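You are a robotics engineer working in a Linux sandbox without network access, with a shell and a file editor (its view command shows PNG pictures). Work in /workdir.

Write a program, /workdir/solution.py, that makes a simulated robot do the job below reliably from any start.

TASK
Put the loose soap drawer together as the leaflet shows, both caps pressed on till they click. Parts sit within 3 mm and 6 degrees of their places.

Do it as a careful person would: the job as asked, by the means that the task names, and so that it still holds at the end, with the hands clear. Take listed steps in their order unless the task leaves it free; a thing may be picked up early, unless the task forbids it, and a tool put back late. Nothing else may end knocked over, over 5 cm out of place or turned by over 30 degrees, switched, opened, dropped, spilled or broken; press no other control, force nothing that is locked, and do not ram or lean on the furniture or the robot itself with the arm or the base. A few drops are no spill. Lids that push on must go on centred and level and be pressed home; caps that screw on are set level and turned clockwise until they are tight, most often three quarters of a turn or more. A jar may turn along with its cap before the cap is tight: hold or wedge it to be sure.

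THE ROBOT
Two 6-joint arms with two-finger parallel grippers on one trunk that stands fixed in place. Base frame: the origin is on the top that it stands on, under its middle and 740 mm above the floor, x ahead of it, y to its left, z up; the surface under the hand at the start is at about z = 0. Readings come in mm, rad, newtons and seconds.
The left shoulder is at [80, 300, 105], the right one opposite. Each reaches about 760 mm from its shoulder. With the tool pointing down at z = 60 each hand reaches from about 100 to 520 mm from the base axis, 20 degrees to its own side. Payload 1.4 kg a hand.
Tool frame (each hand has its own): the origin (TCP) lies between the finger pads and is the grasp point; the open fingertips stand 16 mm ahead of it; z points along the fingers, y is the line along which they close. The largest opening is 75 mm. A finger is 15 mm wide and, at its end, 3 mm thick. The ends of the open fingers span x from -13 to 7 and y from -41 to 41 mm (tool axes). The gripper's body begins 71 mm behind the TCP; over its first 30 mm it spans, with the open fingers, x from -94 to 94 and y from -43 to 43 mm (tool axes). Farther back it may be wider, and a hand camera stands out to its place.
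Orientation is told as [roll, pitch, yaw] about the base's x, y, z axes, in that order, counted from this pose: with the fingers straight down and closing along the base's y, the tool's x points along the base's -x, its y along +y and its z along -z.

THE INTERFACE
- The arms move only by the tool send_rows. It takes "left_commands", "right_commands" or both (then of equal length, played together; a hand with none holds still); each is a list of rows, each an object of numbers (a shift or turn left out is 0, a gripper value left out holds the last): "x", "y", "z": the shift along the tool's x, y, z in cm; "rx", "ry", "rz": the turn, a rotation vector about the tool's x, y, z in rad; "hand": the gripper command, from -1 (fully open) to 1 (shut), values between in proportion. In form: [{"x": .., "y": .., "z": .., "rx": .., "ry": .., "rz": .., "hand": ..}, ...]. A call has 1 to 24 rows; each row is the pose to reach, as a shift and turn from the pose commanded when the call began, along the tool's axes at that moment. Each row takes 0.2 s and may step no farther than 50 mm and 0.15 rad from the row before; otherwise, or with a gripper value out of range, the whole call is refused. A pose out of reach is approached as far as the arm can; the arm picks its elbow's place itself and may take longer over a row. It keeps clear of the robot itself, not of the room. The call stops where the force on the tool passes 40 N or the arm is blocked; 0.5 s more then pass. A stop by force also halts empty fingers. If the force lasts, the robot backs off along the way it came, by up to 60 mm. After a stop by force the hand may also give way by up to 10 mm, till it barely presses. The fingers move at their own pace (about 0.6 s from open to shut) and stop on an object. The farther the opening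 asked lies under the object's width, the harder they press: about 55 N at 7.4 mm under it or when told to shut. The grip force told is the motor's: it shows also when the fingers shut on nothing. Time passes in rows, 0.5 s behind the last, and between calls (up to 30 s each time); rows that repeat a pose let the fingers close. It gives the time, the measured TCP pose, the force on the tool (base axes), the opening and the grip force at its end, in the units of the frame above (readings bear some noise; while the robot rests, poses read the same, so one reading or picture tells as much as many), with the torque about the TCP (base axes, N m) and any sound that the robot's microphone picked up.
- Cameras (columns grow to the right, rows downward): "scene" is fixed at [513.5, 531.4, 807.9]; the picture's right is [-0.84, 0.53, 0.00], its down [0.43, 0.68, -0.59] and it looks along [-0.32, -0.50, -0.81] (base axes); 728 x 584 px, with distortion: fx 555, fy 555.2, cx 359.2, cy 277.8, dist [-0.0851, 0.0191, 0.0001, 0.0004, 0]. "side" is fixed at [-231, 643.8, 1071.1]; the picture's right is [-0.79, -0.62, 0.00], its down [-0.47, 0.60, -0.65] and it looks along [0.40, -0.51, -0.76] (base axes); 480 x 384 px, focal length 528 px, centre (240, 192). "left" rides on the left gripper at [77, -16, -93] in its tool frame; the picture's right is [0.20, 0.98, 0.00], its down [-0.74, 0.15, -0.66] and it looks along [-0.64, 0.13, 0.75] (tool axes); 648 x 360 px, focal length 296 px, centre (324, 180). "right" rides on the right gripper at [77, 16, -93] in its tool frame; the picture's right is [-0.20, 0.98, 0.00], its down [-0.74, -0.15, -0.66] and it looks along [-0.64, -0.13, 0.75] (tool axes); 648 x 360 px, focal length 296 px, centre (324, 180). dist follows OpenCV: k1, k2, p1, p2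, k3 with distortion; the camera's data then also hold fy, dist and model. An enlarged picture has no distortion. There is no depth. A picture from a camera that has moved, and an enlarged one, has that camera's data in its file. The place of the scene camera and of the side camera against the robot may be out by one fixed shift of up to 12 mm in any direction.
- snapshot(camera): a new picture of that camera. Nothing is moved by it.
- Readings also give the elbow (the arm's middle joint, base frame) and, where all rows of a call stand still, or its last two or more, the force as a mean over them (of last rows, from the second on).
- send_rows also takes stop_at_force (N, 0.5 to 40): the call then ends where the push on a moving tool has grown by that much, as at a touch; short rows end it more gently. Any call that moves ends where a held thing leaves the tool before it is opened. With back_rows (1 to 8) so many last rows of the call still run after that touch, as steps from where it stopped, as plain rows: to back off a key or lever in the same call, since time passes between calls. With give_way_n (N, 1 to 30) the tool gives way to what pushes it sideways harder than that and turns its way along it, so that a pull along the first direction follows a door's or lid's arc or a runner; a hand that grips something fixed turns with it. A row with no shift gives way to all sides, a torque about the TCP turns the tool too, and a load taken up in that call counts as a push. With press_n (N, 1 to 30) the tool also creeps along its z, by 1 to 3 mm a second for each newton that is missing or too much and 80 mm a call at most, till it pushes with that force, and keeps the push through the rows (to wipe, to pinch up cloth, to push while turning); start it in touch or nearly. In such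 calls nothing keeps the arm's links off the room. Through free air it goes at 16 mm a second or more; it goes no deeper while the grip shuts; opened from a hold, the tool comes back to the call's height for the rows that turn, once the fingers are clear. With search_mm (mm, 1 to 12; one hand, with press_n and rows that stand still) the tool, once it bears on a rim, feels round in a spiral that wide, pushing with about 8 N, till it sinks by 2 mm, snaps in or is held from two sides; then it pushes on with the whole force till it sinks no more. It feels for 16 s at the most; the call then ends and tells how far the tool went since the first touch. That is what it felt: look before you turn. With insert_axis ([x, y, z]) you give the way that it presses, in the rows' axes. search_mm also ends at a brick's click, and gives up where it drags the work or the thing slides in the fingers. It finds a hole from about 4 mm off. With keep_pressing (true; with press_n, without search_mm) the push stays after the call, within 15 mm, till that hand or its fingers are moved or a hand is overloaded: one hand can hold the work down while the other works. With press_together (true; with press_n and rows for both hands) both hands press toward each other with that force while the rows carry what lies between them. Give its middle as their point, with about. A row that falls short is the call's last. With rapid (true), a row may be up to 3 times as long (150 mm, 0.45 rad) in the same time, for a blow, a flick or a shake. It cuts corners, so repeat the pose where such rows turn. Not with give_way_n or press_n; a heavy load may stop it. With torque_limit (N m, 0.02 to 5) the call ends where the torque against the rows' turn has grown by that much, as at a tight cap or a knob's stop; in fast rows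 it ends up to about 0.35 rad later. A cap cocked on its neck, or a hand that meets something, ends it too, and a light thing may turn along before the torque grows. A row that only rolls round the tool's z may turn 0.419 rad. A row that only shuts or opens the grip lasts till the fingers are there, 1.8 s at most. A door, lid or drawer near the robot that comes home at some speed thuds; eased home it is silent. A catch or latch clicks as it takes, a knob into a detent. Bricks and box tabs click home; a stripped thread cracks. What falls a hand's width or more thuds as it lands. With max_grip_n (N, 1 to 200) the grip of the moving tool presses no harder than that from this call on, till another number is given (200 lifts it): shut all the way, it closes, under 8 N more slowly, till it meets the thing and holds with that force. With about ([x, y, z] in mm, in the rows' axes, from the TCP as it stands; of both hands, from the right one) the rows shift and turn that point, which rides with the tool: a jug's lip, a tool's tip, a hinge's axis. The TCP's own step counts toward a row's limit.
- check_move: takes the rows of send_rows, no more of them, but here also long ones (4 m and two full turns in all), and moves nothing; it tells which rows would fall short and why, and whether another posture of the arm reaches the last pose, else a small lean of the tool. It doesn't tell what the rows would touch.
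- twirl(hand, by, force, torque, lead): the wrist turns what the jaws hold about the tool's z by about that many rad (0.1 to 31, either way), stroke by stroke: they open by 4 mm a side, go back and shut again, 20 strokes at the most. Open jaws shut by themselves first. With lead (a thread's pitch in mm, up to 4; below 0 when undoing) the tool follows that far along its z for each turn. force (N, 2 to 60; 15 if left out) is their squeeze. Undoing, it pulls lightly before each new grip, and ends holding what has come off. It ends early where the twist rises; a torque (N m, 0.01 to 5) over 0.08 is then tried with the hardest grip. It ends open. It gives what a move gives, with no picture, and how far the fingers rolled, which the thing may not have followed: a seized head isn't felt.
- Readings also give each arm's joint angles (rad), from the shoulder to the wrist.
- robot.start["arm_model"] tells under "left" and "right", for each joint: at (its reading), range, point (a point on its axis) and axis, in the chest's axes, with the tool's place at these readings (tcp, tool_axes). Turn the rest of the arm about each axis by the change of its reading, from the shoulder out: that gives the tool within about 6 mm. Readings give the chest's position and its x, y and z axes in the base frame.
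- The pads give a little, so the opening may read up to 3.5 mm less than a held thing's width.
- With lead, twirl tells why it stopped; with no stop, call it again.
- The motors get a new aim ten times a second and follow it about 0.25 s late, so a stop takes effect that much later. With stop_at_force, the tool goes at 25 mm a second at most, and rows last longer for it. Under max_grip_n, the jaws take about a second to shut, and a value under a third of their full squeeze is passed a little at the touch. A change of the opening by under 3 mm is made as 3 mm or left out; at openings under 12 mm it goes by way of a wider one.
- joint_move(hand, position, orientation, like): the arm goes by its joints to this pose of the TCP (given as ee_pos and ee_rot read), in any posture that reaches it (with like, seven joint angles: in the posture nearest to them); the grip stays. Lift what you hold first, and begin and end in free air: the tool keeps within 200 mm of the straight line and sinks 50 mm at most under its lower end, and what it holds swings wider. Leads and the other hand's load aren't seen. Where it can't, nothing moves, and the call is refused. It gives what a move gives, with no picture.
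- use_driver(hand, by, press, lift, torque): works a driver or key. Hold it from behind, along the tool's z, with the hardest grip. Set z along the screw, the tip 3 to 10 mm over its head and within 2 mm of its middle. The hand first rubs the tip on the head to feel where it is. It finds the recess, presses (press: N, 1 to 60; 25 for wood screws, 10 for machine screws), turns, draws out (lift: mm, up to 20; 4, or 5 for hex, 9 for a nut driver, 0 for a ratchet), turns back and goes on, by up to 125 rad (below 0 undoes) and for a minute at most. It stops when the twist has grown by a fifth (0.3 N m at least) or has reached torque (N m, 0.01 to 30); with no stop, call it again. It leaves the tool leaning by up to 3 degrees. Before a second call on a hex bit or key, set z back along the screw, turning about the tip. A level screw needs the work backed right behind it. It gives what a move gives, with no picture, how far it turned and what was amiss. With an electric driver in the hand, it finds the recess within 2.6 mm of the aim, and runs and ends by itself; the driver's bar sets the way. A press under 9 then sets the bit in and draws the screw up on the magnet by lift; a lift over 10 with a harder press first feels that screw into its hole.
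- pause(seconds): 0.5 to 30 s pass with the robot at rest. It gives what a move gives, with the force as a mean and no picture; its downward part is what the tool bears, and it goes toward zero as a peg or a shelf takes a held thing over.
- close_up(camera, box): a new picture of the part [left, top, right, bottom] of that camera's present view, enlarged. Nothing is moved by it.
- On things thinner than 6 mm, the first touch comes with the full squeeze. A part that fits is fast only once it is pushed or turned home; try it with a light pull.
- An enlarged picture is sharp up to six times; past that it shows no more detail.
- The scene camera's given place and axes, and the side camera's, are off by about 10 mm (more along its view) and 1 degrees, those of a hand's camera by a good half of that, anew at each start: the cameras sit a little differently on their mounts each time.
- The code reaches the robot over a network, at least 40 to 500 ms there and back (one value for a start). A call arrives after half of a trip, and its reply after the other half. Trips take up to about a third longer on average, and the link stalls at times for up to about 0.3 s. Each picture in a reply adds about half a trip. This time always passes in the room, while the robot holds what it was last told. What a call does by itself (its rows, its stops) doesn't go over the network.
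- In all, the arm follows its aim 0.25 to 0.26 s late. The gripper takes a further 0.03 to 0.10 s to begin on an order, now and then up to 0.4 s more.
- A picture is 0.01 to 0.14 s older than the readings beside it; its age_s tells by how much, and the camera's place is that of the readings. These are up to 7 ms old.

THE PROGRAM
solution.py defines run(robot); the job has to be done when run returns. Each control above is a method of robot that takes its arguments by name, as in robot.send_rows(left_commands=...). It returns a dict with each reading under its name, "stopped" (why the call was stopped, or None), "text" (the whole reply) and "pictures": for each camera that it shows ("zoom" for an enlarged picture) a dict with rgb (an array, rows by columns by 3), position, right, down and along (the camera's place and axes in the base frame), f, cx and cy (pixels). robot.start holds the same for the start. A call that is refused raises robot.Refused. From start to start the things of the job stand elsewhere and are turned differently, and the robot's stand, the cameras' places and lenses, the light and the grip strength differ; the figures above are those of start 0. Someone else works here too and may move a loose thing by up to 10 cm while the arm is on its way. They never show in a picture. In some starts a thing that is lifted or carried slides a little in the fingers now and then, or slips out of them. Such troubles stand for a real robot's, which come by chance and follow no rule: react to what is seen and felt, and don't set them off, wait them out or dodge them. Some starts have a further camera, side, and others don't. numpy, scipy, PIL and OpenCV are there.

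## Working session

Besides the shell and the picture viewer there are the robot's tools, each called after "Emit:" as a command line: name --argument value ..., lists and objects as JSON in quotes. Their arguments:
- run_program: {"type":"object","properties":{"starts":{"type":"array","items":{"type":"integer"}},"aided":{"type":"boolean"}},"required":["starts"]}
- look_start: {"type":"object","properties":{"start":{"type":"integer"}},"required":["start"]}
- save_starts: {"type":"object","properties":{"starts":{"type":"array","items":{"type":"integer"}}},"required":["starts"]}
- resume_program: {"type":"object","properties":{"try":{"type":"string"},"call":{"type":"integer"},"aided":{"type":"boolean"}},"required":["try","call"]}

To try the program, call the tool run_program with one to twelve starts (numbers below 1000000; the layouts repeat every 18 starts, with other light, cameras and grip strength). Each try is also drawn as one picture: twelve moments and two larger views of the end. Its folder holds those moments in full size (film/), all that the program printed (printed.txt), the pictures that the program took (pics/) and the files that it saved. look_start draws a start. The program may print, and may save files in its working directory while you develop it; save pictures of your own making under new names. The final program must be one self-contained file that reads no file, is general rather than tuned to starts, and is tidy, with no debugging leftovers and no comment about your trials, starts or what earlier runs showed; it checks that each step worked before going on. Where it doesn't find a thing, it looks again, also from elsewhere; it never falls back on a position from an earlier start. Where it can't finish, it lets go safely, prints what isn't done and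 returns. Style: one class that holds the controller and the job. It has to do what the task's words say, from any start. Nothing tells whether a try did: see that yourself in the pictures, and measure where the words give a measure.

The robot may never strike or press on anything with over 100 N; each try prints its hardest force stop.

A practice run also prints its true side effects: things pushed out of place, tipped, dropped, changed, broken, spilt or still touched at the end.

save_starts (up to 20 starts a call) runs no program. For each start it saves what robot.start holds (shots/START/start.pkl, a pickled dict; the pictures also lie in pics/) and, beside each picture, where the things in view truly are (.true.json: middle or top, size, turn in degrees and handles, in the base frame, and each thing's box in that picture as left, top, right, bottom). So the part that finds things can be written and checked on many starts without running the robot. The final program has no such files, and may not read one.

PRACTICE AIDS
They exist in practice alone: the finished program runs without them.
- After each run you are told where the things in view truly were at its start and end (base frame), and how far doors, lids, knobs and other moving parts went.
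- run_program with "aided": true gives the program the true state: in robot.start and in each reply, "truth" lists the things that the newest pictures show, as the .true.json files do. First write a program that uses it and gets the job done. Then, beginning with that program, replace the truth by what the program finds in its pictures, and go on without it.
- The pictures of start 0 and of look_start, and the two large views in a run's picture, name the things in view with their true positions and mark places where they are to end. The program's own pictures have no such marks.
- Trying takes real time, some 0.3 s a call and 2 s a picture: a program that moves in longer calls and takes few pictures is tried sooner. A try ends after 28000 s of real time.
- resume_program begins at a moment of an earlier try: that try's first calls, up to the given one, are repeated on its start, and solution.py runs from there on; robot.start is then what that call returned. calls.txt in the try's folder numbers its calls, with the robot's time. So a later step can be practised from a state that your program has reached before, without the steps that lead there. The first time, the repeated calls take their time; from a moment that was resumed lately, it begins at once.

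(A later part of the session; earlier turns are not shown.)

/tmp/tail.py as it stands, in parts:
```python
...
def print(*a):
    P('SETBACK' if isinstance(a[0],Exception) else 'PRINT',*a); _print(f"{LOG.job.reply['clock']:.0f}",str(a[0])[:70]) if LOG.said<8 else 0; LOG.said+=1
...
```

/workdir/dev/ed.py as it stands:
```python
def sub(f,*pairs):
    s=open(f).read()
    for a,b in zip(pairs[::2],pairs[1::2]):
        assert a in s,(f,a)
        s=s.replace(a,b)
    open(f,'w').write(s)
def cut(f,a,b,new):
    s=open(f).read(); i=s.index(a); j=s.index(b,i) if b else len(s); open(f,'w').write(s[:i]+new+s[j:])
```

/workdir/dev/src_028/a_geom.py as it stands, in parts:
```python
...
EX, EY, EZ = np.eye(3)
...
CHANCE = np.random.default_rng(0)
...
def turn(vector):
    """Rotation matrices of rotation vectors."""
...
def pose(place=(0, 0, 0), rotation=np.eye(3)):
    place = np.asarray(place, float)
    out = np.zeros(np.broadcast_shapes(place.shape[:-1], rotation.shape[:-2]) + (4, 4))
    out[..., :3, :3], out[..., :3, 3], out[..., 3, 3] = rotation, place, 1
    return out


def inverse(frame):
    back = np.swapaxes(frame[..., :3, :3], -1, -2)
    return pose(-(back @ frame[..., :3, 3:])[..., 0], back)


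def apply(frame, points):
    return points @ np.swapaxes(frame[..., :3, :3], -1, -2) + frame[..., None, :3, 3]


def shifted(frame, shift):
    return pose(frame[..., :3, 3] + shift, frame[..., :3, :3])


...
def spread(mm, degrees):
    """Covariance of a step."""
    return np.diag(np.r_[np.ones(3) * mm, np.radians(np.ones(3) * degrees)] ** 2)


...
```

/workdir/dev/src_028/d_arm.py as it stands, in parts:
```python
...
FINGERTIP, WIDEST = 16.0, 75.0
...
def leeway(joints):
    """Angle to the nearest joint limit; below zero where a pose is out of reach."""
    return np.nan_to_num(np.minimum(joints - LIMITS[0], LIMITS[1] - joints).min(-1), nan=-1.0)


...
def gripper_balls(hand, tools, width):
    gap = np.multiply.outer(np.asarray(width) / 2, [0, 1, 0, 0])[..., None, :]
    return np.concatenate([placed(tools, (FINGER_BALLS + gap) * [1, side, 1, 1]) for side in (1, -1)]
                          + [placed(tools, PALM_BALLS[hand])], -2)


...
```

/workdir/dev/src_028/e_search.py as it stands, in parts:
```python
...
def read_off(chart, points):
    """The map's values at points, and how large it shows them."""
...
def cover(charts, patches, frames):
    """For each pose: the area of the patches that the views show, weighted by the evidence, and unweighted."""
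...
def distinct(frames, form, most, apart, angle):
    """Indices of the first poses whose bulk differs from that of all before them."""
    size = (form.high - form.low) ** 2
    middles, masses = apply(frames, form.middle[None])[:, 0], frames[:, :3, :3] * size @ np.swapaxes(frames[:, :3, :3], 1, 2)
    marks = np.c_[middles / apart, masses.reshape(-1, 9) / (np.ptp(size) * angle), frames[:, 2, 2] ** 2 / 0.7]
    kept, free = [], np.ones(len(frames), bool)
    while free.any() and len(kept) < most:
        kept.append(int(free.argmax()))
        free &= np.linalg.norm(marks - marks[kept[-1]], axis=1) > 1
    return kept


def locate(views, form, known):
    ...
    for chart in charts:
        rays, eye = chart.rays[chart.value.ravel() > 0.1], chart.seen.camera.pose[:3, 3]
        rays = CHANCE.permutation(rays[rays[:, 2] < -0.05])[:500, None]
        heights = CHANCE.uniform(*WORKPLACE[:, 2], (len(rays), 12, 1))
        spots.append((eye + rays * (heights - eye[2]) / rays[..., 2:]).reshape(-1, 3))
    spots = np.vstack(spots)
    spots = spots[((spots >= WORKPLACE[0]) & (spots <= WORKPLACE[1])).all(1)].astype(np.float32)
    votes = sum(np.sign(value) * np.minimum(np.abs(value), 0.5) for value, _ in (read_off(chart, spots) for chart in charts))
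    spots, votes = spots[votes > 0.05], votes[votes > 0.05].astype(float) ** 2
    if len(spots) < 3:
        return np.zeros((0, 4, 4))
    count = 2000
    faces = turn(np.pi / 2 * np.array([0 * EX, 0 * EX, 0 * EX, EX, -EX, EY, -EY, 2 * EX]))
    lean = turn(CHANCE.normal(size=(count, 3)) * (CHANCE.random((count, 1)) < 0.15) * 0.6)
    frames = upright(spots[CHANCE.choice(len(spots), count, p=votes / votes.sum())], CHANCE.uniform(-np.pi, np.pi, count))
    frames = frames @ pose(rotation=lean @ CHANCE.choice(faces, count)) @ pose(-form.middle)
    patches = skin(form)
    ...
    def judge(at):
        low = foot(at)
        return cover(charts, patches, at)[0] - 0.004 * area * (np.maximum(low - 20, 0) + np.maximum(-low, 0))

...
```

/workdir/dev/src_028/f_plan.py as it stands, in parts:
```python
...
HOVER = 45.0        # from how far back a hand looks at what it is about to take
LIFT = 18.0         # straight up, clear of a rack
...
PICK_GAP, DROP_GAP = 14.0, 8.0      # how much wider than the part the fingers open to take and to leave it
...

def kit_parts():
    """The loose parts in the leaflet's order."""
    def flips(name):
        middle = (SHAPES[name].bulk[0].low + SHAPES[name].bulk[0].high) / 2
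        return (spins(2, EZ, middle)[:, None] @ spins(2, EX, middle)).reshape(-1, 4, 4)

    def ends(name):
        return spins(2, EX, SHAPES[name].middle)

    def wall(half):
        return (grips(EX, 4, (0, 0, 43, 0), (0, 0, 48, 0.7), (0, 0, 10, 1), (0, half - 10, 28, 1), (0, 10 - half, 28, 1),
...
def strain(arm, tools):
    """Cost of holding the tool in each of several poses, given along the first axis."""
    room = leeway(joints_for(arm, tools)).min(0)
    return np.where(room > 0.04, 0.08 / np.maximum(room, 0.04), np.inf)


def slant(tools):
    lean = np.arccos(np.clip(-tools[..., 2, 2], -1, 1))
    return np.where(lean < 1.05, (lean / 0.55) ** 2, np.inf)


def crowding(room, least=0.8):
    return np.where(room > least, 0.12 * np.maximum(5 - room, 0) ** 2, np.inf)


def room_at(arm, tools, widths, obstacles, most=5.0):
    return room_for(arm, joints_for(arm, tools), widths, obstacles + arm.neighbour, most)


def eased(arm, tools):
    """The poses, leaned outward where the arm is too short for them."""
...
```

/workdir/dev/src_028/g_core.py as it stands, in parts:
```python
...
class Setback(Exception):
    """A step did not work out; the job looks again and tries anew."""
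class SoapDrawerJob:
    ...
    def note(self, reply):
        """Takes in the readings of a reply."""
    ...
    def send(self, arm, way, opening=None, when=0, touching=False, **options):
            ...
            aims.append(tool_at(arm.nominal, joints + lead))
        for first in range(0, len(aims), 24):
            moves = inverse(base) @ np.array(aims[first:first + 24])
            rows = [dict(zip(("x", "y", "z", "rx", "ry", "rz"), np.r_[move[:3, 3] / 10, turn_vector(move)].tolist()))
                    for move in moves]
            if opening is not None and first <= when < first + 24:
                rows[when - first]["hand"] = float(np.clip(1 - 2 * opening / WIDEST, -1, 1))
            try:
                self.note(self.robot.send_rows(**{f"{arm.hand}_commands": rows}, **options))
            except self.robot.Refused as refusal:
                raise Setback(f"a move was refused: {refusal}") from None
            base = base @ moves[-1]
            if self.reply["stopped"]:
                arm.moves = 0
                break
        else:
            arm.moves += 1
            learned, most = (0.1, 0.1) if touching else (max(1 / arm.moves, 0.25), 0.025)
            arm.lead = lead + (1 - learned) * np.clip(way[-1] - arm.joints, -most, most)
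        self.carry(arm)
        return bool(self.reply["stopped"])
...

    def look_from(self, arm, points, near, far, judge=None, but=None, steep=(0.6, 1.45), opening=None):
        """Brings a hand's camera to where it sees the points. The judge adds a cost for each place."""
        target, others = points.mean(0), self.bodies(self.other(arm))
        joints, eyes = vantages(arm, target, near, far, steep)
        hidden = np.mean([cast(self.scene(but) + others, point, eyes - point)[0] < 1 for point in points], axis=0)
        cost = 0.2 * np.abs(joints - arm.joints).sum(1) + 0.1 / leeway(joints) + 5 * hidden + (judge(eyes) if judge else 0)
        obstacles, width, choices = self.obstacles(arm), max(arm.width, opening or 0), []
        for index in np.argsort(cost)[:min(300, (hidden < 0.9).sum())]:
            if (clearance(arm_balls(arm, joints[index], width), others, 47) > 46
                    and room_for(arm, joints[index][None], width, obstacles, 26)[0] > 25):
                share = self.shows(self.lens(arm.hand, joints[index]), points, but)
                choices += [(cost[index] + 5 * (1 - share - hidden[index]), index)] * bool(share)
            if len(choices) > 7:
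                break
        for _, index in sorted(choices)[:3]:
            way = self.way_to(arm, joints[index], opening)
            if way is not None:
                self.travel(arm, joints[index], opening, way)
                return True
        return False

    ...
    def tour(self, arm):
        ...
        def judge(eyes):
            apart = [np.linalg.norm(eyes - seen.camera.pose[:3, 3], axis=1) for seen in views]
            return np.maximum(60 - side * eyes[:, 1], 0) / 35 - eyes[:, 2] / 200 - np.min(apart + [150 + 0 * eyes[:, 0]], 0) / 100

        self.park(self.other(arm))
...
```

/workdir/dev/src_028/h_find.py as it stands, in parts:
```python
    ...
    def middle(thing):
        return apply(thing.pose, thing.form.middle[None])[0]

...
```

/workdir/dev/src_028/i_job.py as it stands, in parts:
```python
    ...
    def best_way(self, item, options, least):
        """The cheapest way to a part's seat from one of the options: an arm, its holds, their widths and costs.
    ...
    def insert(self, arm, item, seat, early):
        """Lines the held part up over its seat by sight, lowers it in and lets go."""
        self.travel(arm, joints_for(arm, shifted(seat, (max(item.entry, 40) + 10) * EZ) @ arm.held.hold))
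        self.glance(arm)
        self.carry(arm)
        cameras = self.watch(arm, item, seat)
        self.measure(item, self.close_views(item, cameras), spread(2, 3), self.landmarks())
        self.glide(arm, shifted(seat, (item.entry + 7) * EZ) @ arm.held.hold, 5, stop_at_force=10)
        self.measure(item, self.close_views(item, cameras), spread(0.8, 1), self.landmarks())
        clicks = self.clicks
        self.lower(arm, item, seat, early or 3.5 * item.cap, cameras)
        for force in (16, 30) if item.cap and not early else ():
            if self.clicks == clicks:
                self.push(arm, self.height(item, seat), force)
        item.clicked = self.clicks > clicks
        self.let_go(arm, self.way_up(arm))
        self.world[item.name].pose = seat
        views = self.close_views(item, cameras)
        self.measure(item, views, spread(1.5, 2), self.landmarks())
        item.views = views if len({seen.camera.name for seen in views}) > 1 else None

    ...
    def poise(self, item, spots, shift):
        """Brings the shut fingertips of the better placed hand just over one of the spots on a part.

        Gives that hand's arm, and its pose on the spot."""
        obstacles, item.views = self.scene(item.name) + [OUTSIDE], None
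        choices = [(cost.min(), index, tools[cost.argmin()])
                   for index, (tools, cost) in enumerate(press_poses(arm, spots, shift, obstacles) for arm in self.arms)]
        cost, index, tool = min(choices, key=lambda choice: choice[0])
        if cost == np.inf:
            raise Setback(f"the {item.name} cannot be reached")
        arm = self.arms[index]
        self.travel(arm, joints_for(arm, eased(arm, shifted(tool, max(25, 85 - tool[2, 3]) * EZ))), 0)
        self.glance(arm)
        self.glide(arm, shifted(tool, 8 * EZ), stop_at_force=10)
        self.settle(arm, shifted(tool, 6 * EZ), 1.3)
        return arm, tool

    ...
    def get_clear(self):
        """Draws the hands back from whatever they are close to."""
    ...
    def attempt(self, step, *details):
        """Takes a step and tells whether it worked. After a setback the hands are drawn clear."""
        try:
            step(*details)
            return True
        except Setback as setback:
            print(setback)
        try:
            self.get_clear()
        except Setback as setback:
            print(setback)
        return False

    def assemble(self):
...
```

View /tmp/e.jpg

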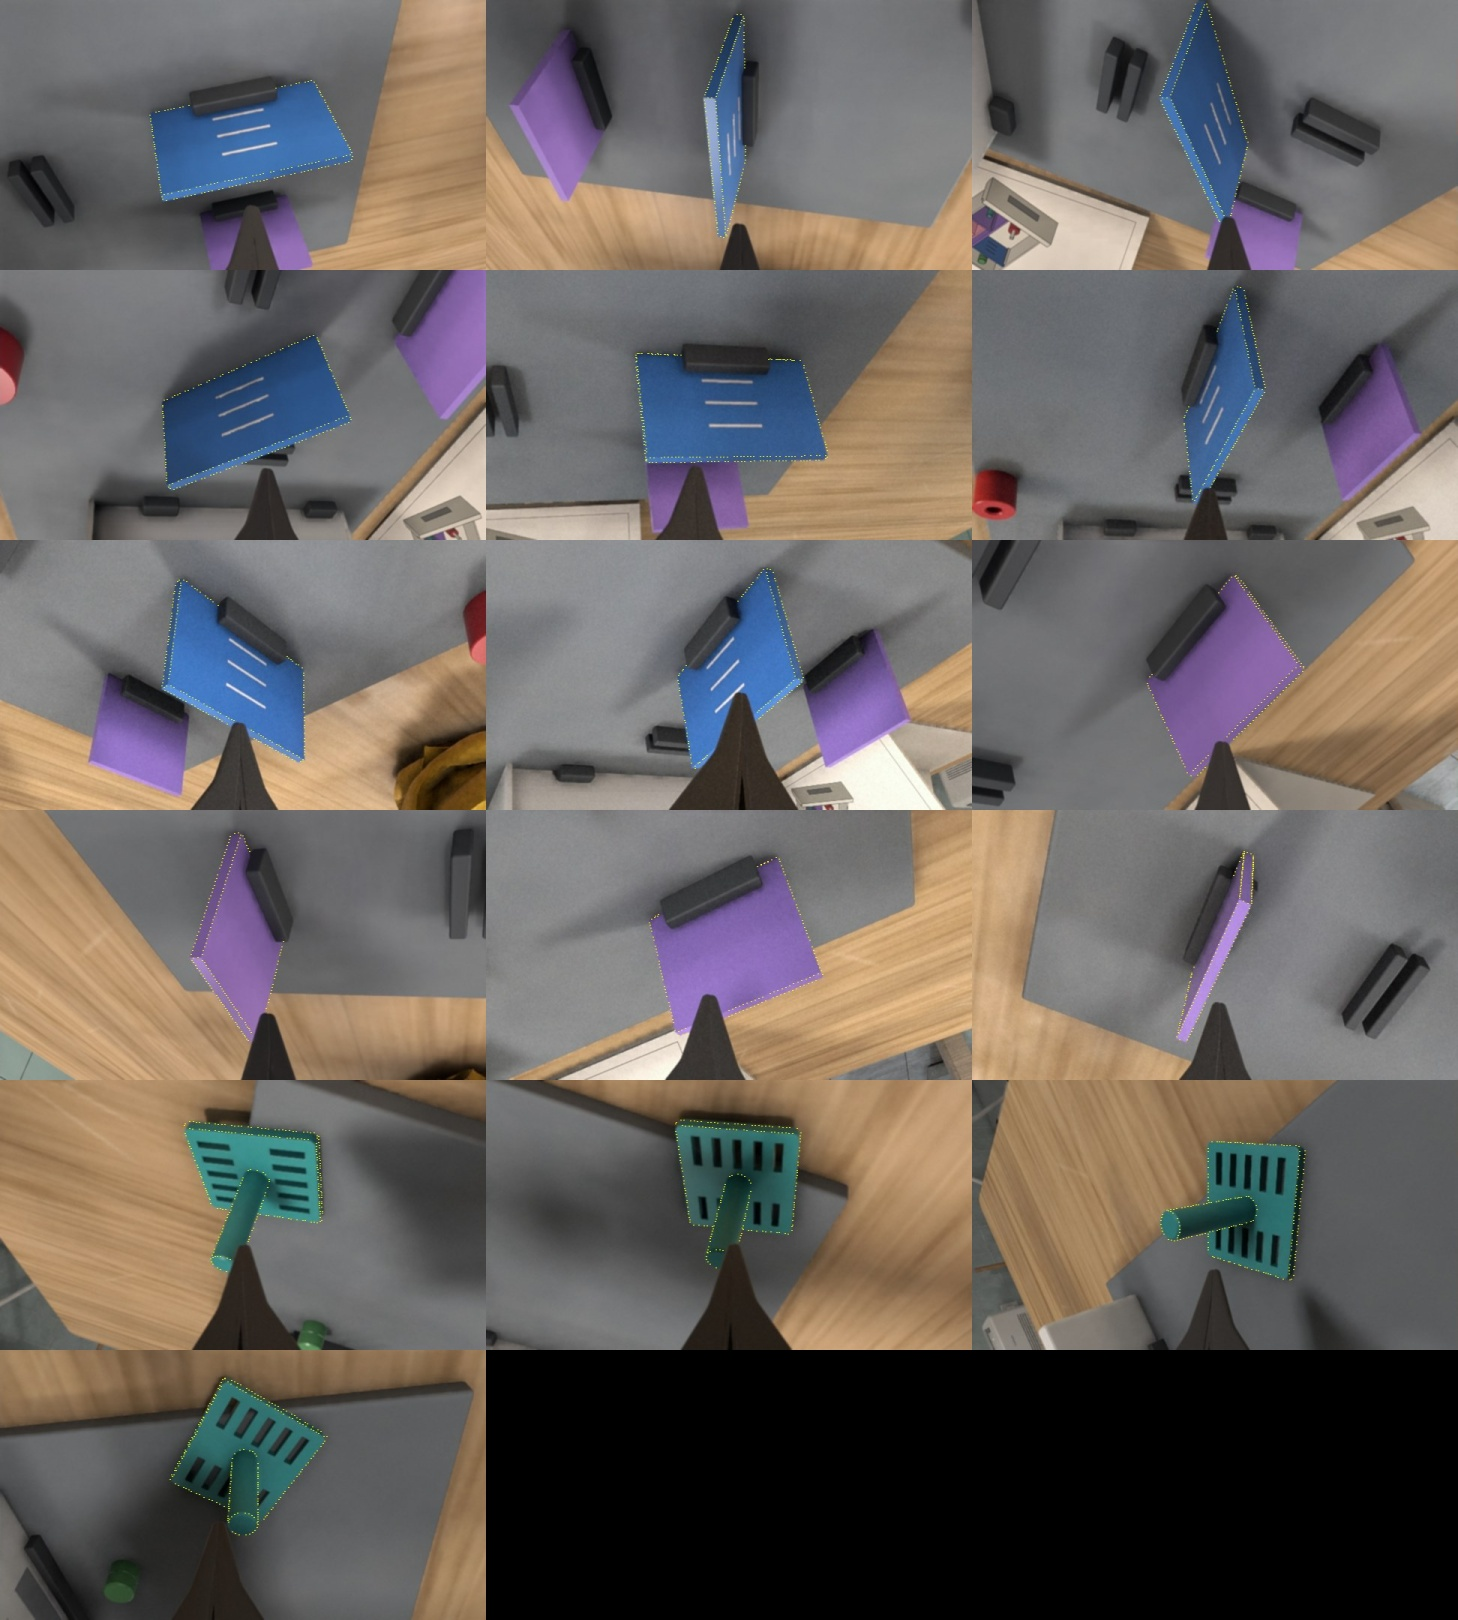

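```bash
cd /workdir && sed -i 's/for force in (16, 30) if/for force in (16, 22, 30) if/' src/i_job.py && cat src/a_geom.py && awk 'length>120 {print FILENAME":"FNR": "$0}' src/*.py; python -m pyflakes dev/lib.py 2>&1 | head
```

```text
from contextlib import suppress
from types import SimpleNamespace as Record

import cv2
import numpy as np
from scipy.spatial import ConvexHull

EX, EY, EZ = np.eye(3)
DOWN = np.diag([-1.0, 1.0, -1.0])
CHANCE = np.random.default_rng(0)


# ---------------------------------------------------------------- poses

def unit(v):
    return v / np.maximum(np.linalg.norm(v, axis=-1, keepdims=True), 1e-9)


def turn(vector):
    """Rotation matrices of rotation vectors."""
    v = np.asarray(vector, float)
    angle = np.linalg.norm(v, axis=-1)[..., None, None]
    k = unit(v)
    cross = np.zeros(v.shape + (3,))
    cross[..., [2, 0, 1], [1, 2, 0]] = k
    cross[..., [1, 2, 0], [2, 0, 1]] = -k
    return np.eye(3) + np.sin(angle) * cross + (1 - np.cos(angle)) * cross @ cross


def turn_vector(rotation):
    return cv2.Rodrigues(np.ascontiguousarray(rotation[:3, :3]))[0].ravel()


def pose(place=(0, 0, 0), rotation=np.eye(3)):
    place = np.asarray(place, float)
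    out = np.zeros(np.broadcast_shapes(place.shape[:-1], rotation.shape[:-2]) + (4, 4))
    out[..., :3, :3], out[..., :3, 3], out[..., 3, 3] = rotation, place, 1
    return out


def inverse(frame):
    back = np.swapaxes(frame[..., :3, :3], -1, -2)
    return pose(-(back @ frame[..., :3, 3:])[..., 0], back)


def apply(frame, points):
    return points @ np.swapaxes(frame[..., :3, :3], -1, -2) + frame[..., None, :3, 3]


def shifted(frame, shift):
    return pose(frame[..., :3, 3] + shift, frame[..., :3, :3])


def nudged(frame, step):
    """The frame shifted by step[:3] and turned about its own origin by step[3:], in outer axes."""
    return pose(frame[..., :3, 3] + step[..., :3], turn(step[..., 3:]) @ frame[..., :3, :3])


def step_to(frame, goal):
    return np.r_[goal[:3, 3] - frame[:3, 3], turn_vector(goal[:3, :3] @ frame[:3, :3].T)]


def spread(mm, degrees):
    """Covariance of a step."""
    return np.diag(np.r_[np.ones(3) * mm, np.radians(np.ones(3) * degrees)] ** 2)


# ---------------------------------------------------------------- shapes

def box(x0, x1, y0, y1, z0, z1, bevel=0.3):
    return Record(kind="box", low=np.array([min(x0, x1), min(y0, y1), z0], float),
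                  high=np.array([max(x0, x1), max(y0, y1), z1], float), bevel=bevel)


def rod(x, y, radius, z0, z1, bevel=1.0):
    return Record(kind="rod", low=np.array([x - radius, y - radius, z0], float),
                  high=np.array([x + radius, y + radius, z1], float), bevel=bevel)


def hull(corners):
    corners = np.array(corners, float)
    return Record(kind="hull", low=corners.min(0), high=corners.max(0), corners=corners,
                  planes=np.unique(ConvexHull(corners).equations.round(6), axis=0))


def line_edge(a, b, side1, side2, bevel=0.0):
    """Rows of edge samples: point, tangent, the two faces' normals, bevel radius."""
    a, b = np.array(a, float), np.array(b, float)
    length = np.linalg.norm(b - a)
    count = max(int(length / 1.5), 1)
    rim = min(bevel + 0.5, length / 2)
    at = rim + (length - 2 * rim) * (np.arange(count)[:, None] + 0.5) / count
    return np.c_[a + unit(b - a) * at, np.tile(np.r_[unit(b - a), side1, side2, bevel], (count, 1))]


def ring_edge(x, y, z, radius, up=0, bevel=0.0, flat=False):
    """A circle about z: a rim that faces up or down, a mark on an end face, or a groove."""
    angle = np.linspace(0, 2 * np.pi, int(radius * 4.2), endpoint=False)
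    out = np.c_[np.cos(angle), np.sin(angle), 0 * angle]
    end = np.tile(EZ * up, (len(out), 1))
    return np.c_[out * radius + [x, y, z], np.cross(EZ, out), end if up else out,
                 end if flat else out, np.full(len(out), bevel)]


def solid_edges(solid):
    low, high = solid.low, solid.high
    if solid.kind == "rod":
        (x, y, _), radius = (low + high) / 2, (high[0] - low[0]) / 2
        flank = line_edge((x, y, low[2] + 1), (x, y, high[2] - 1), 0 * EZ, 0 * EZ)
        flanks = [np.c_[flank[:, :-1], np.full(len(flank), side * radius)] for side in (1, -1)]
        return flanks + [ring_edge(x, y, low[2], radius, -1, solid.bevel),
                         ring_edge(x, y, high[2], radius, 1, solid.bevel)]
    edges = []
    if solid.kind == "box":
        for along in range(3):
            i, j = (along + 1) % 3, (along + 2) % 3
            for si, sj in ((1, 1), (1, -1), (-1, 1), (-1, -1)):
                a = low.copy()
                a[i], a[j] = (high if si > 0 else low)[i], (high if sj > 0 else low)[j]
                b = a + np.eye(3)[along] * (high - low)
                edges.append(line_edge(a, b, np.eye(3)[i] * si, np.eye(3)[j] * sj, solid.bevel))
        return edges
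    on = np.abs(solid.corners @ solid.planes[:, :3].T + solid.planes[:, 3]) < 1e-3
    for i, j in zip(*np.triu_indices(len(solid.planes), 1)):
        ends = solid.corners[on[:, i] & on[:, j]]
        if len(ends) == 2:
            edges.append(line_edge(*ends, solid.planes[i, :3], solid.planes[j, :3]))
    return edges


def gaps(solids, points):
    """Signed distance from points to the nearest of the solids."""
    least = np.full(points.shape[:-1], np.inf)
    for solid in solids:
        if solid.kind == "hull":
            gap = (points @ solid.planes[:, :3].T + solid.planes[:, 3]).max(-1)
        else:
            half = (solid.high - solid.low) / 2
            x, y, z = np.moveaxis(np.abs(points - solid.low - half), -1, 0)
            if solid.kind == "rod":
                x, y, z = np.hypot(x, y) - half[0], -half[1], z - half[2]
            else:
                x, y, z = x - half[0], y - half[1], z - half[2]
            gap = np.sqrt(np.maximum(x, 0) ** 2 + np.maximum(y, 0) ** 2 + np.maximum(z, 0) ** 2)
            gap += np.minimum(np.maximum(np.maximum(x, y), z), 0)
        least = np.minimum(least, gap)
    return least


def ray_depths(solids, origin, rays, shrink=0.0):
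    """How far along each ray, in its own lengths, the first of the solids is met."""
    nearest = np.full(len(rays), np.inf)
    rays = np.where(np.abs(rays) < 1e-9, 1e-9, rays)
    steep = (1 / rays).T
    for solid in solids:
        if solid.kind == "hull":
            rate = solid.planes[:, :3] @ rays.T
            rate[np.abs(rate) < 1e-9] = 1e-9
            at = -(solid.planes[:, :3] @ origin + solid.planes[:, 3] + shrink)[:, None] / rate
            enter, leave = np.where(rate < 0, at, 0).max(0), np.where(rate > 0, at, np.inf).min(0)
        else:
            inset = shrink + 0.3 * solid.bevel * (shrink > 0)
            a = (solid.low + inset - origin)[:, None] * steep
            b = (solid.high - inset - origin)[:, None] * steep
            enter, leave = np.minimum(a, b).max(0), np.maximum(a, b).min(0)
            if solid.kind == "rod":
                off = origin[:2] - (solid.low + solid.high)[:2] / 2
                square = rays[:, 0] ** 2 + rays[:, 1] ** 2
                middle = -(rays[:, :2] @ off) / square
                radius = (solid.high[0] - solid.low[0]) / 2 - inset
                chord = middle ** 2 - (off @ off - radius ** 2) / square
                chord = np.sign(chord) * np.sqrt(np.abs(chord))
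                enter, leave = np.maximum(enter, middle - chord), np.minimum(leave, middle + chord)
        nearest = np.where((enter < leave) & (enter > 0) & (enter < nearest), enter, nearest)
    return nearest


def shape(colour, solids, marks=(), plain=(), bulk=None):
    """A rigid thing: its solids and the edges that show on it. Plain solids show no edges.
    The bulk is a rough stand-in for the solids."""
    rows = np.vstack([edge for solid in solids for edge in solid_edges(solid)])
    solids = list(solids) + list(plain)
    point, tangent, side1, side2 = np.split(rows[:, :12], 4, axis=1)
    flank = ~side1.any(1)
    filled = [gaps(solids, point + 0.2 * (a * side1 + b * side2)) < 0 for a, b in ((1, -1), (-1, 1), (1, 1))]
    count = np.sum(filled, axis=0)
    hollow = (count == 2) & ~(filled[0] & filled[1]) & ~flank
    rows[hollow & filled[0], 6:9] *= -1
    rows[hollow & filled[1], 9:12] *= -1
    rows[hollow, 12] = 0
    kept = (count == 0) | hollow | flank
    order = np.flatnonzero(kept)
    rows = np.vstack([rows[kept], *marks])
    hollow = np.r_[hollow[kept], np.zeros(len(rows) - len(order), bool)]
    low, high = np.min([s.low for s in solids], 0), np.max([s.high for s in solids], 0)
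    return Record(colour=colour, solids=solids, bulk=bulk or solids, edges=rows, hollow=hollow, low=low, high=high,
                  mark=np.arange(len(rows)) >= len(order), middle=(low + high) / 2,
                  radius=np.linalg.norm(high - low) / 2, lot=np.arange(len(rows)) * 0.618034 % 1)
src/e_search.py:172:     middles, masses = apply(frames, form.middle[None])[:, 0], frames[:, :3, :3] * size @ np.swapaxes(frames[:, :3, :3], 1, 2)
src/e_search.py:192:     votes = sum(np.sign(value) * np.minimum(np.abs(value), 0.5) for value, _ in (read_off(chart, spots) for chart in charts))
src/e_search.py:199:     frames = upright(spots[CHANCE.choice(len(spots), count, p=votes / votes.sum())], CHANCE.uniform(-np.pi, np.pi, count))
src/e_search.py:217:     frames = frames[(scores > 0.25 * scores[0]) & (scores > 0.04 * cover(charts, patches, frames)[1]) & (scores > 0.005 * area)]
src/e_search.py:254:     """How much the views speak for a cap's way round: the middle of its foot differs from the rim, that of its top not."""
src/f_plan.py:12:     return pose(about) @ pose(rotation=turn(np.arange(count)[:, None] * axis * 2 * np.pi / count)) @ inverse(pose(about))
src/f_plan.py:41:     return Record(name=name, form=form, seat=pose(seat), rims=rims, entry=rims[0], symmetry=symmetry, lookalikes=lookalikes,
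src/f_plan.py:58:         return (grips(EX, 4, (0, 0, 43, 0), (0, 0, 48, 0.7), (0, 0, 10, 1), (0, half - 10, 28, 1), (0, 10 - half, 28, 1),
src/f_plan.py:67:     long = (grips(EY, 4, (8, 0, 43, 0), (-3, 0, 43, 0), (20, 0, 43, 0.3), (32, 0, 43, 0.8), (-45, 0, 43, 1.2), (8, 0, 10, 1))
src/f_plan.py:143:     cost[able] += strain(arm, np.array([tools[able], tools[able] @ pose(-HOVER / 3 * EZ), shifted(tools[able], LIFT * EZ)]))
src/f_plan.py:147:         cost[able] += crowding(room_at(arm, eased(arm, at) if back == HOVER else at, widths, obstacles)) * gap / PICK_GAP
src/f_plan.py:223:     """Poses in which the shut fingertips stand on a spot, rather the first, and can go on by a shift, and their costs."""
src/f_plan.py:228:     cost = 2 * rank + 3 * slant(tools) + strain(arm, np.array([shifted(tools, shift - 8 * EZ), shifted(tools, 25 * EZ)]))
src/f_plan.py:264:         balls = gripper_balls(taker.hand, tools[able][rest] @ pose(-back * EZ), np.minimum(widths[rest] + taking, WIDEST))
src/f_plan.py:275:     cost = tools[:, 2, 3] / 100 + sum(2 * strain(arm, np.array([at, at @ pose(-HOVER * EZ)])) + at[:, 2, 2] for arm, at in both)
src/g_core.py:250:         return [thing for name, thing in self.world.items() if name in ("drawer", "board", "clips") or name in self.seated]
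src/g_core.py:294:         cost = 0.2 * np.abs(joints - arm.joints).sum(1) + 0.1 / leeway(joints) + 5 * hidden + (judge(eyes) if judge else 0)
src/g_core.py:318:             return np.maximum(60 - side * eyes[:, 1], 0) / 35 - eyes[:, 2] / 200 - np.min(apart + [150 + 0 * eyes[:, 0]], 0) / 100
src/h_find.py:51:             if not arm.held and self.look_from(arm, spot[None], 200, 380, lambda eyes: CHANCE.random(len(eyes)), opening=0):
src/h_find.py:79:             for arm in sorted(self.arms, key=lambda arm: np.linalg.norm(arm.base[:3, 3] - middle) * CHANCE.uniform(1, 1.2 + lap)):
src/h_find.py:137:             sites, radius, most = sites.mean(0, keepdims=True), radius + np.linalg.norm(sites[0] - sites[-1]) / 4, most + 1
src/i_job.py:63:         way = self.best_way(item, [(arm, item.grips, item.widths, cost.min(1)) for arm, cost in zip(self.arms, costs)], 1.5)
src/i_job.py:263:                    for index, (tools, cost) in enumerate(press_poses(arm, spots, shift, obstacles) for arm in self.arms)]
python3.13: No module named pyflakes
```

```bash
cd /workdir && python - <<'E'
import sys; sys.path.insert(0,'dev')
from ed import *
sub('src/a_geom.py','''from contextlib''','''"""Puts a washing machine's soap drawer together with two arms.

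The kit's shapes are known, their places are not. Things are found by their colour, and their edges are then fitted
to the pictures. The drawer on its board is also the gauge for the arms and cameras, whose readings are off.
Each part is inspected, taken, lined up over its seat by sight, lowered by feel and checked before the next one.
"""
from contextlib''')
sub('src/e_search.py','''    size = (form.high - form.low) ** 2
    middles, masses = apply(frames, form.middle[None])[:, 0], frames[:, :3, :3] * size @ np.swapaxes(frames[:, :3, :3], 1, 2)
''','''    size, axes = (form.high - form.low) ** 2, frames[:, :3, :3]
    middles, masses = apply(frames, form.middle[None])[:, 0], axes * size @ np.swapaxes(axes, 1, 2)
''','''    votes = sum(np.sign(value) * np.minimum(np.abs(value), 0.5) for value, _ in (read_off(chart, spots) for chart in charts))
''','''    votes = sum((np.clip(read_off(chart, spots)[0], -0.5, 0.5) for chart in charts), np.zeros(len(spots)))
''','votes[votes > 0.05].astype(float) ** 2','votes[votes > 0.05] ** 2',
'spots[CHANCE.choice(len(spots), count, p=votes / votes.sum())]','CHANCE.choice(spots, count, p=votes / votes.sum())',
'''    frames = frames[(scores > 0.25 * scores[0]) & (scores > 0.04 * cover(charts, patches, frames)[1]) & (scores > 0.005 * area)]
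''','''    frames = frames[scores > np.maximum(0.04 * cover(charts, patches, frames)[1], max(0.25 * scores[0], 0.005 * area))]
''','''"""How much the views speak for a cap's way round: the middle of its foot differs from the rim, that of its top not."""''',
'''"""How much the views speak for a cap's way round: at its foot, and only there, the middle differs from the rim."""''')
sub('src/f_plan.py','''    return pose(about) @ pose(rotation=turn(np.arange(count)[:, None] * axis * 2 * np.pi / count)) @ inverse(pose(about))
''','''    return pose(about, turn(np.arange(count)[:, None] * axis * 2 * np.pi / count)) @ inverse(pose(about))
''','''        return (grips(EX, 4, (0, 0, 43, 0), (0, 0, 48, 0.7), (0, 0, 10, 1), (0, half - 10, 28, 1), (0, 10 - half, 28, 1),
                      (0, half - 12, 45, 1.2), (0, 12 - half, 45, 1.2))
''','''        return (grips(EX, 4, (0, 0, 43, 0), (0, 0, 48, 0.7), (0, 0, 10, 1),
                      (0, half - 10, 28, 1), (0, 10 - half, 28, 1), (0, half - 12, 45, 1.2), (0, 12 - half, 45, 1.2))
''','''(32, 0, 43, 0.8), (-45, 0, 43, 1.2), (8, 0, 10, 1))''','''(32, 0, 43, 0.8),
                  (-45, 0, 43, 1.2), (8, 0, 10, 1))''',
'''    cost[able] += strain(arm, np.array([tools[able], tools[able] @ pose(-HOVER / 3 * EZ), shifted(tools[able], LIFT * EZ)]))
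''','''    at = tools[able]
    cost[able] += strain(arm, np.array([at, at @ pose(-HOVER / 3 * EZ), shifted(at, LIFT * EZ)]))
''','''        cost[able] += crowding(room_at(arm, eased(arm, at) if back == HOVER else at, widths, obstacles)) * gap / PICK_GAP
''','''        room = room_at(arm, eased(arm, at) if back == HOVER else at, widths, obstacles)
        cost[able] += crowding(room) * gap / PICK_GAP
''','''"""Poses in which the shut fingertips stand on a spot, rather the first, and can go on by a shift, and their costs."""''',
'''"""Poses in which the shut fingertips stand on a spot, best the first, and can go on by a shift, with costs."""''',
'''    cost = 2 * rank + 3 * slant(tools) + strain(arm, np.array([shifted(tools, shift - 8 * EZ), shifted(tools, 25 * EZ)]))
''','''    cost = 2 * rank + 3 * slant(tools) + strain(arm, shifted(tools, np.array([[shift - 8 * EZ], [25 * EZ]])))
''','''        balls = gripper_balls(taker.hand, tools[able][rest] @ pose(-back * EZ), np.minimum(widths[rest] + taking, WIDEST))
''','''        opening = np.minimum(widths[rest] + taking, WIDEST)
        balls = gripper_balls(taker.hand, tools[able][rest] @ pose(-back * EZ), opening)
''','''    cost = tools[:, 2, 3] / 100 + sum(2 * strain(arm, np.array([at, at @ pose(-HOVER * EZ)])) + at[:, 2, 2] for arm, at in both)
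''','''    cost = tools[:, 2, 3] / 100 + sum(2 * strain(arm, np.array([at, at @ pose(-HOVER * EZ)])) + at[:, 2, 2]
                                      for arm, at in both)
''')
cut('src/f_plan.py','    return Record(name=name, form=form, seat','''

def kit_parts''','''    return Record(name=name, form=form, host=host, seat=pose(seat), rims=rims, entry=rims[0], cap=cap, rack=rack,
                  symmetry=symmetry, round=len(symmetry) > 12, lookalikes=lookalikes,
                  rests=turn(np.pi / 2 * np.array(rests)), sites=np.array(sites, float), crown=np.array(crown, float),
                  play=spread([play, play, 0.15], [0.1, 0.1, play]), balls=np.c_[outer, np.zeros(len(outer))],
                  grips=tools[kept], widths=widths[kept], costs=costs[kept],
                  setbacks=0, last=None, views=None, clicked=False, presses=0)
''')
sub('src/g_core.py','''        return [thing for name, thing in self.world.items() if name in ("drawer", "board", "clips") or name in self.seated]
''','''        return [thing for name, thing in self.world.items() if name in {"drawer", "board", "clips"} | self.seated]
''','''        cost = 0.2 * np.abs(joints - arm.joints).sum(1) + 0.1 / leeway(joints) + 5 * hidden + (judge(eyes) if judge else 0)
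''','''        cost = 0.2 * np.abs(joints - arm.joints).sum(1) + 0.1 / leeway(joints) + 5 * hidden + judge(eyes)
''','far, judge=None, but=None','far, judge=lambda eyes: 0, but=None',
'''            apart = [np.linalg.norm(eyes - seen.camera.pose[:3, 3], axis=1) for seen in views]
            return np.maximum(60 - side * eyes[:, 1], 0) / 35 - eyes[:, 2] / 200 - np.min(apart + [150 + 0 * eyes[:, 0]], 0) / 100
''','''            apart = np.min([np.linalg.norm(eyes - seen.camera.pose[:3, 3], axis=1) for seen in views], 0, initial=150)
            return np.maximum(60 - side * eyes[:, 1], 0) / 35 - eyes[:, 2] / 200 - apart / 100
''','''            try:
                self.note(self.robot.send_rows(**{f"{arm.hand}_commands": rows}, **options))
            except self.robot.Refused as refusal:
                raise Setback(f"a move was refused: {refusal}") from None
''','''            self.note(self.robot.send_rows(**{f"{arm.hand}_commands": rows}, **options))
''')
sub('src/h_find.py','''            if not arm.held and self.look_from(arm, spot[None], 200, 380, lambda eyes: CHANCE.random(len(eyes)), opening=0):
''','''            if not arm.held and self.look_from(arm, spot[None], 200, 380, lambda eyes: CHANCE.random(len(eyes)),
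                                               opening=0):
''','''            for arm in sorted(self.arms, key=lambda arm: np.linalg.norm(arm.base[:3, 3] - middle) * CHANCE.uniform(1, 1.2 + lap)):
''','''            def remoteness(arm):
                return np.linalg.norm(arm.base[:3, 3] - middle) * CHANCE.uniform(1, 1.2 + lap)

            for arm in sorted(self.arms, key=remoteness):
''','''            sites, radius, most = sites.mean(0, keepdims=True), radius + np.linalg.norm(sites[0] - sites[-1]) / 4, most + 1
''','''            radius += np.linalg.norm(sites[0] - sites[-1]) / 4
            sites, most = sites.mean(0, keepdims=True), most + 1
''')
sub('src/i_job.py','''        way = self.best_way(item, [(arm, item.grips, item.widths, cost.min(1)) for arm, cost in zip(self.arms, costs)], 1.5)
''','''        options = [(arm, item.grips, item.widths, cost.min(1)) for arm, cost in zip(self.arms, costs)]
        way = self.best_way(item, options, 1.5)
''','''        choices = [(cost.min(), index, tools[cost.argmin()])
                   for index, (tools, cost) in enumerate(press_poses(arm, spots, shift, obstacles) for arm in self.arms)]
        cost, index, tool = min(choices, key=lambda choice: choice[0])
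        if cost == np.inf:
            raise Setback(f"the {item.name} cannot be reached")
        arm = self.arms[index]
''','''        choices = [(arm, *press_poses(arm, spots, shift, obstacles)) for arm in self.arms]
        arm, tools, costs = min(choices, key=lambda choice: choice[2].min())
        if costs.min() == np.inf:
            raise Setback(f"the {item.name} cannot be reached")
        tool = tools[costs.argmin()]
''','''        try:
            step(*details)
            return True
        except Setback as setback:
            print(setback)
        try:
            self.get_clear()
        except Setback as setback:
            print(setback)
''','''        setbacks = (Setback, self.robot.Refused, np.linalg.LinAlgError)
        try:
            step(*details)
            return True
        except setbacks as setback:
            print(setback)
        try:
            self.get_clear()
        except setbacks as setback:
            print(setback)
''')
E
awk 'length>120 {print FILENAME":"FNR": "$0}' src/*.py; dev/b.sh a; grep -n "has moved" -B14 -A3 runs/028_start254/log.txt | cut -c1-170; cd dev; python fp.py ../runs/028_start25[23]
```

```text
319- 665.4#395    glide l [ 0.1 -0.4 -0.2] [ 0.1 -0.2 -0.2] F [0.6 1.3 0.1] [-30.2  32.3   4.2][  0.2   0.2 150.2] {'touching': True, 'stop_at_force': 8} 
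320- 665.4#395   let_go
321- 669.3#397    glide l [ 0.5 -0.4  2.2] [-0.1 -0.2  0. ] F [-0.8  0.5 -1.6]   
322- 669.3#400   m60 le si sc  0.84/175 moved 0.5 [-29.5  31.8   3.9][ -0.7  -0.1 150. ] [0.8, 0.81, 0.83]
323- 669.3#400   misfit level float [-0.1  0.4  0.5]
324- 669.3#400  SITS level float [-29.6  31.9   4. ][-0. -0. -0.]
325- 673.7#402   glance r 0.84/200 [-0.   1.1 -0.2]
326- 678.3#405   glance r 0.93/123 [-0.  -0.3 -0.1]
327- 678.3#406   i61 front panel 0.80/472 lead 56
328- 678.3#406  inspected front panel [ 106.7 -240.1   -0.2][ -2.5   0.1 178.9] 0.8 56.0
329- 678.3#406  way front panel right insert 1.9 0.0
330- 678.3#406  take right front panel [-6. -2. 72.] [ 0.    0.17 -0.98] 16.8 
331- 682.7#408   glance r 0.75/99 [-0.1  0.2  0.5]
332- 682.7#409   m62 ri ri  0.92/277 moved 7.0 [ 105.1 -240.5    1.5][  1.1  -4.1 178.7] [0.86, 0.86]
333: 682.7#409 SETBACK the front panel has moved
334- 682.7#409 get_clear
335- 687.4#411   glance r 0.92/130 [-0.3 -0.7 -0.1]
336- 693.4#414   glance r 0.77/357 [-0.1  0.4 -0. ]
252 long 0.62/0 liqu 0.68/0 shor 0.63/0 soft 0.83/0 siph 0.75/0 prew 0.71/0 rele 0.74/0 leve 0.92/0 fron 0.91/0  18s
253 long 0.80/0 liqu 0.64/1 shor 0.64/0 soft 0.82/0 siph 0.78/0 prew 0.70/0 rele 0.75/0 leve 0.75/1 fron 0.86/0  18s
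```

```bash
cd /workdir && grep -h SETBACK runs/02[2-8]_start*/log.txt | sed 's/.*SETBACK//' | cut -c1-70 | sort | uniq -c | sort -rn; grep "seemed\|has moved" runs/02[2-8]_start*/log.txt | grep -v "panel" | cut -c1-120;  grep -A1 "forget" runs/02[4-8]_start*/log.txt | grep -v "forget\|slipped\|^--\|seemed" | cut -c1-140 | head -20
```

```text
     13  the release catch does not go in
     10  the front panel has moved
      9  the front panel is not as it seemed
      8  the level float cannot be reached
      7  the liquid gate has slipped from the left hand
      5  the right hand has not got hold of the release catch
      5  the liquid gate is not seen where it should be
      5  the front panel has slipped from the right hand
      4  the front panel cannot be taken where it lies
      4  not found: release catch
      3  there is no way to bring the long divider to its seat
      3  the right hand has not got hold of the siphon cap
      3  the right hand has not got hold of the front panel
      3  the front panel is not seen where it should be
      3  the front panel does not go in
      2  there is no way to bring the liquid gate to its seat
      2  the siphon cap has slipped from the right hand
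      2  the release catch is not as it seemed
      2  the long divider has slipped from the left hand
      2  the left arm cannot reach
      1  the siphon cap is not as it seemed
      1  the short divider has slipped from the left hand
      1  the right hand has met something on its way to the long divider
      1  the right hand has met something on its way to the front panel
      1  the right arm has no free way
      1  the right arm cannot reach
      1  the release catch has slipped from the right hand
      1  the release catch has slipped from the left hand
      1  the prewash sieve has slipped from the right hand
      1  the long divider is not seen where it should be
      1  the long divider has slipped from the right hand
      1  the long divider cannot be reached
      1  the liquid gate does not go in
      1  the left hand has not got hold of the level float
      1  the left hand has met something on its way to the short divider
      1  the left hand has met something on its way to the release catch
      1  the left arm was stopped on its way: stopped in row 20 (left hand): t
      1  not found: siphon cap, prewash sieve, release catch
      1  not found: front panel
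runs/023_start189/log.txt: 365.0#219 SETBACK the siphon cap is not as it seemed
runs/025_start221/log.txt: 472.6#279 SETBACK the release catch is not as it seemed
runs/025_start231/log.txt: 542.7#316 SETBACK the release catch is not as it seemed
runs/026_start247/log.txt-  84.8#27   i1 long divider 0.87/261 lead 59
```

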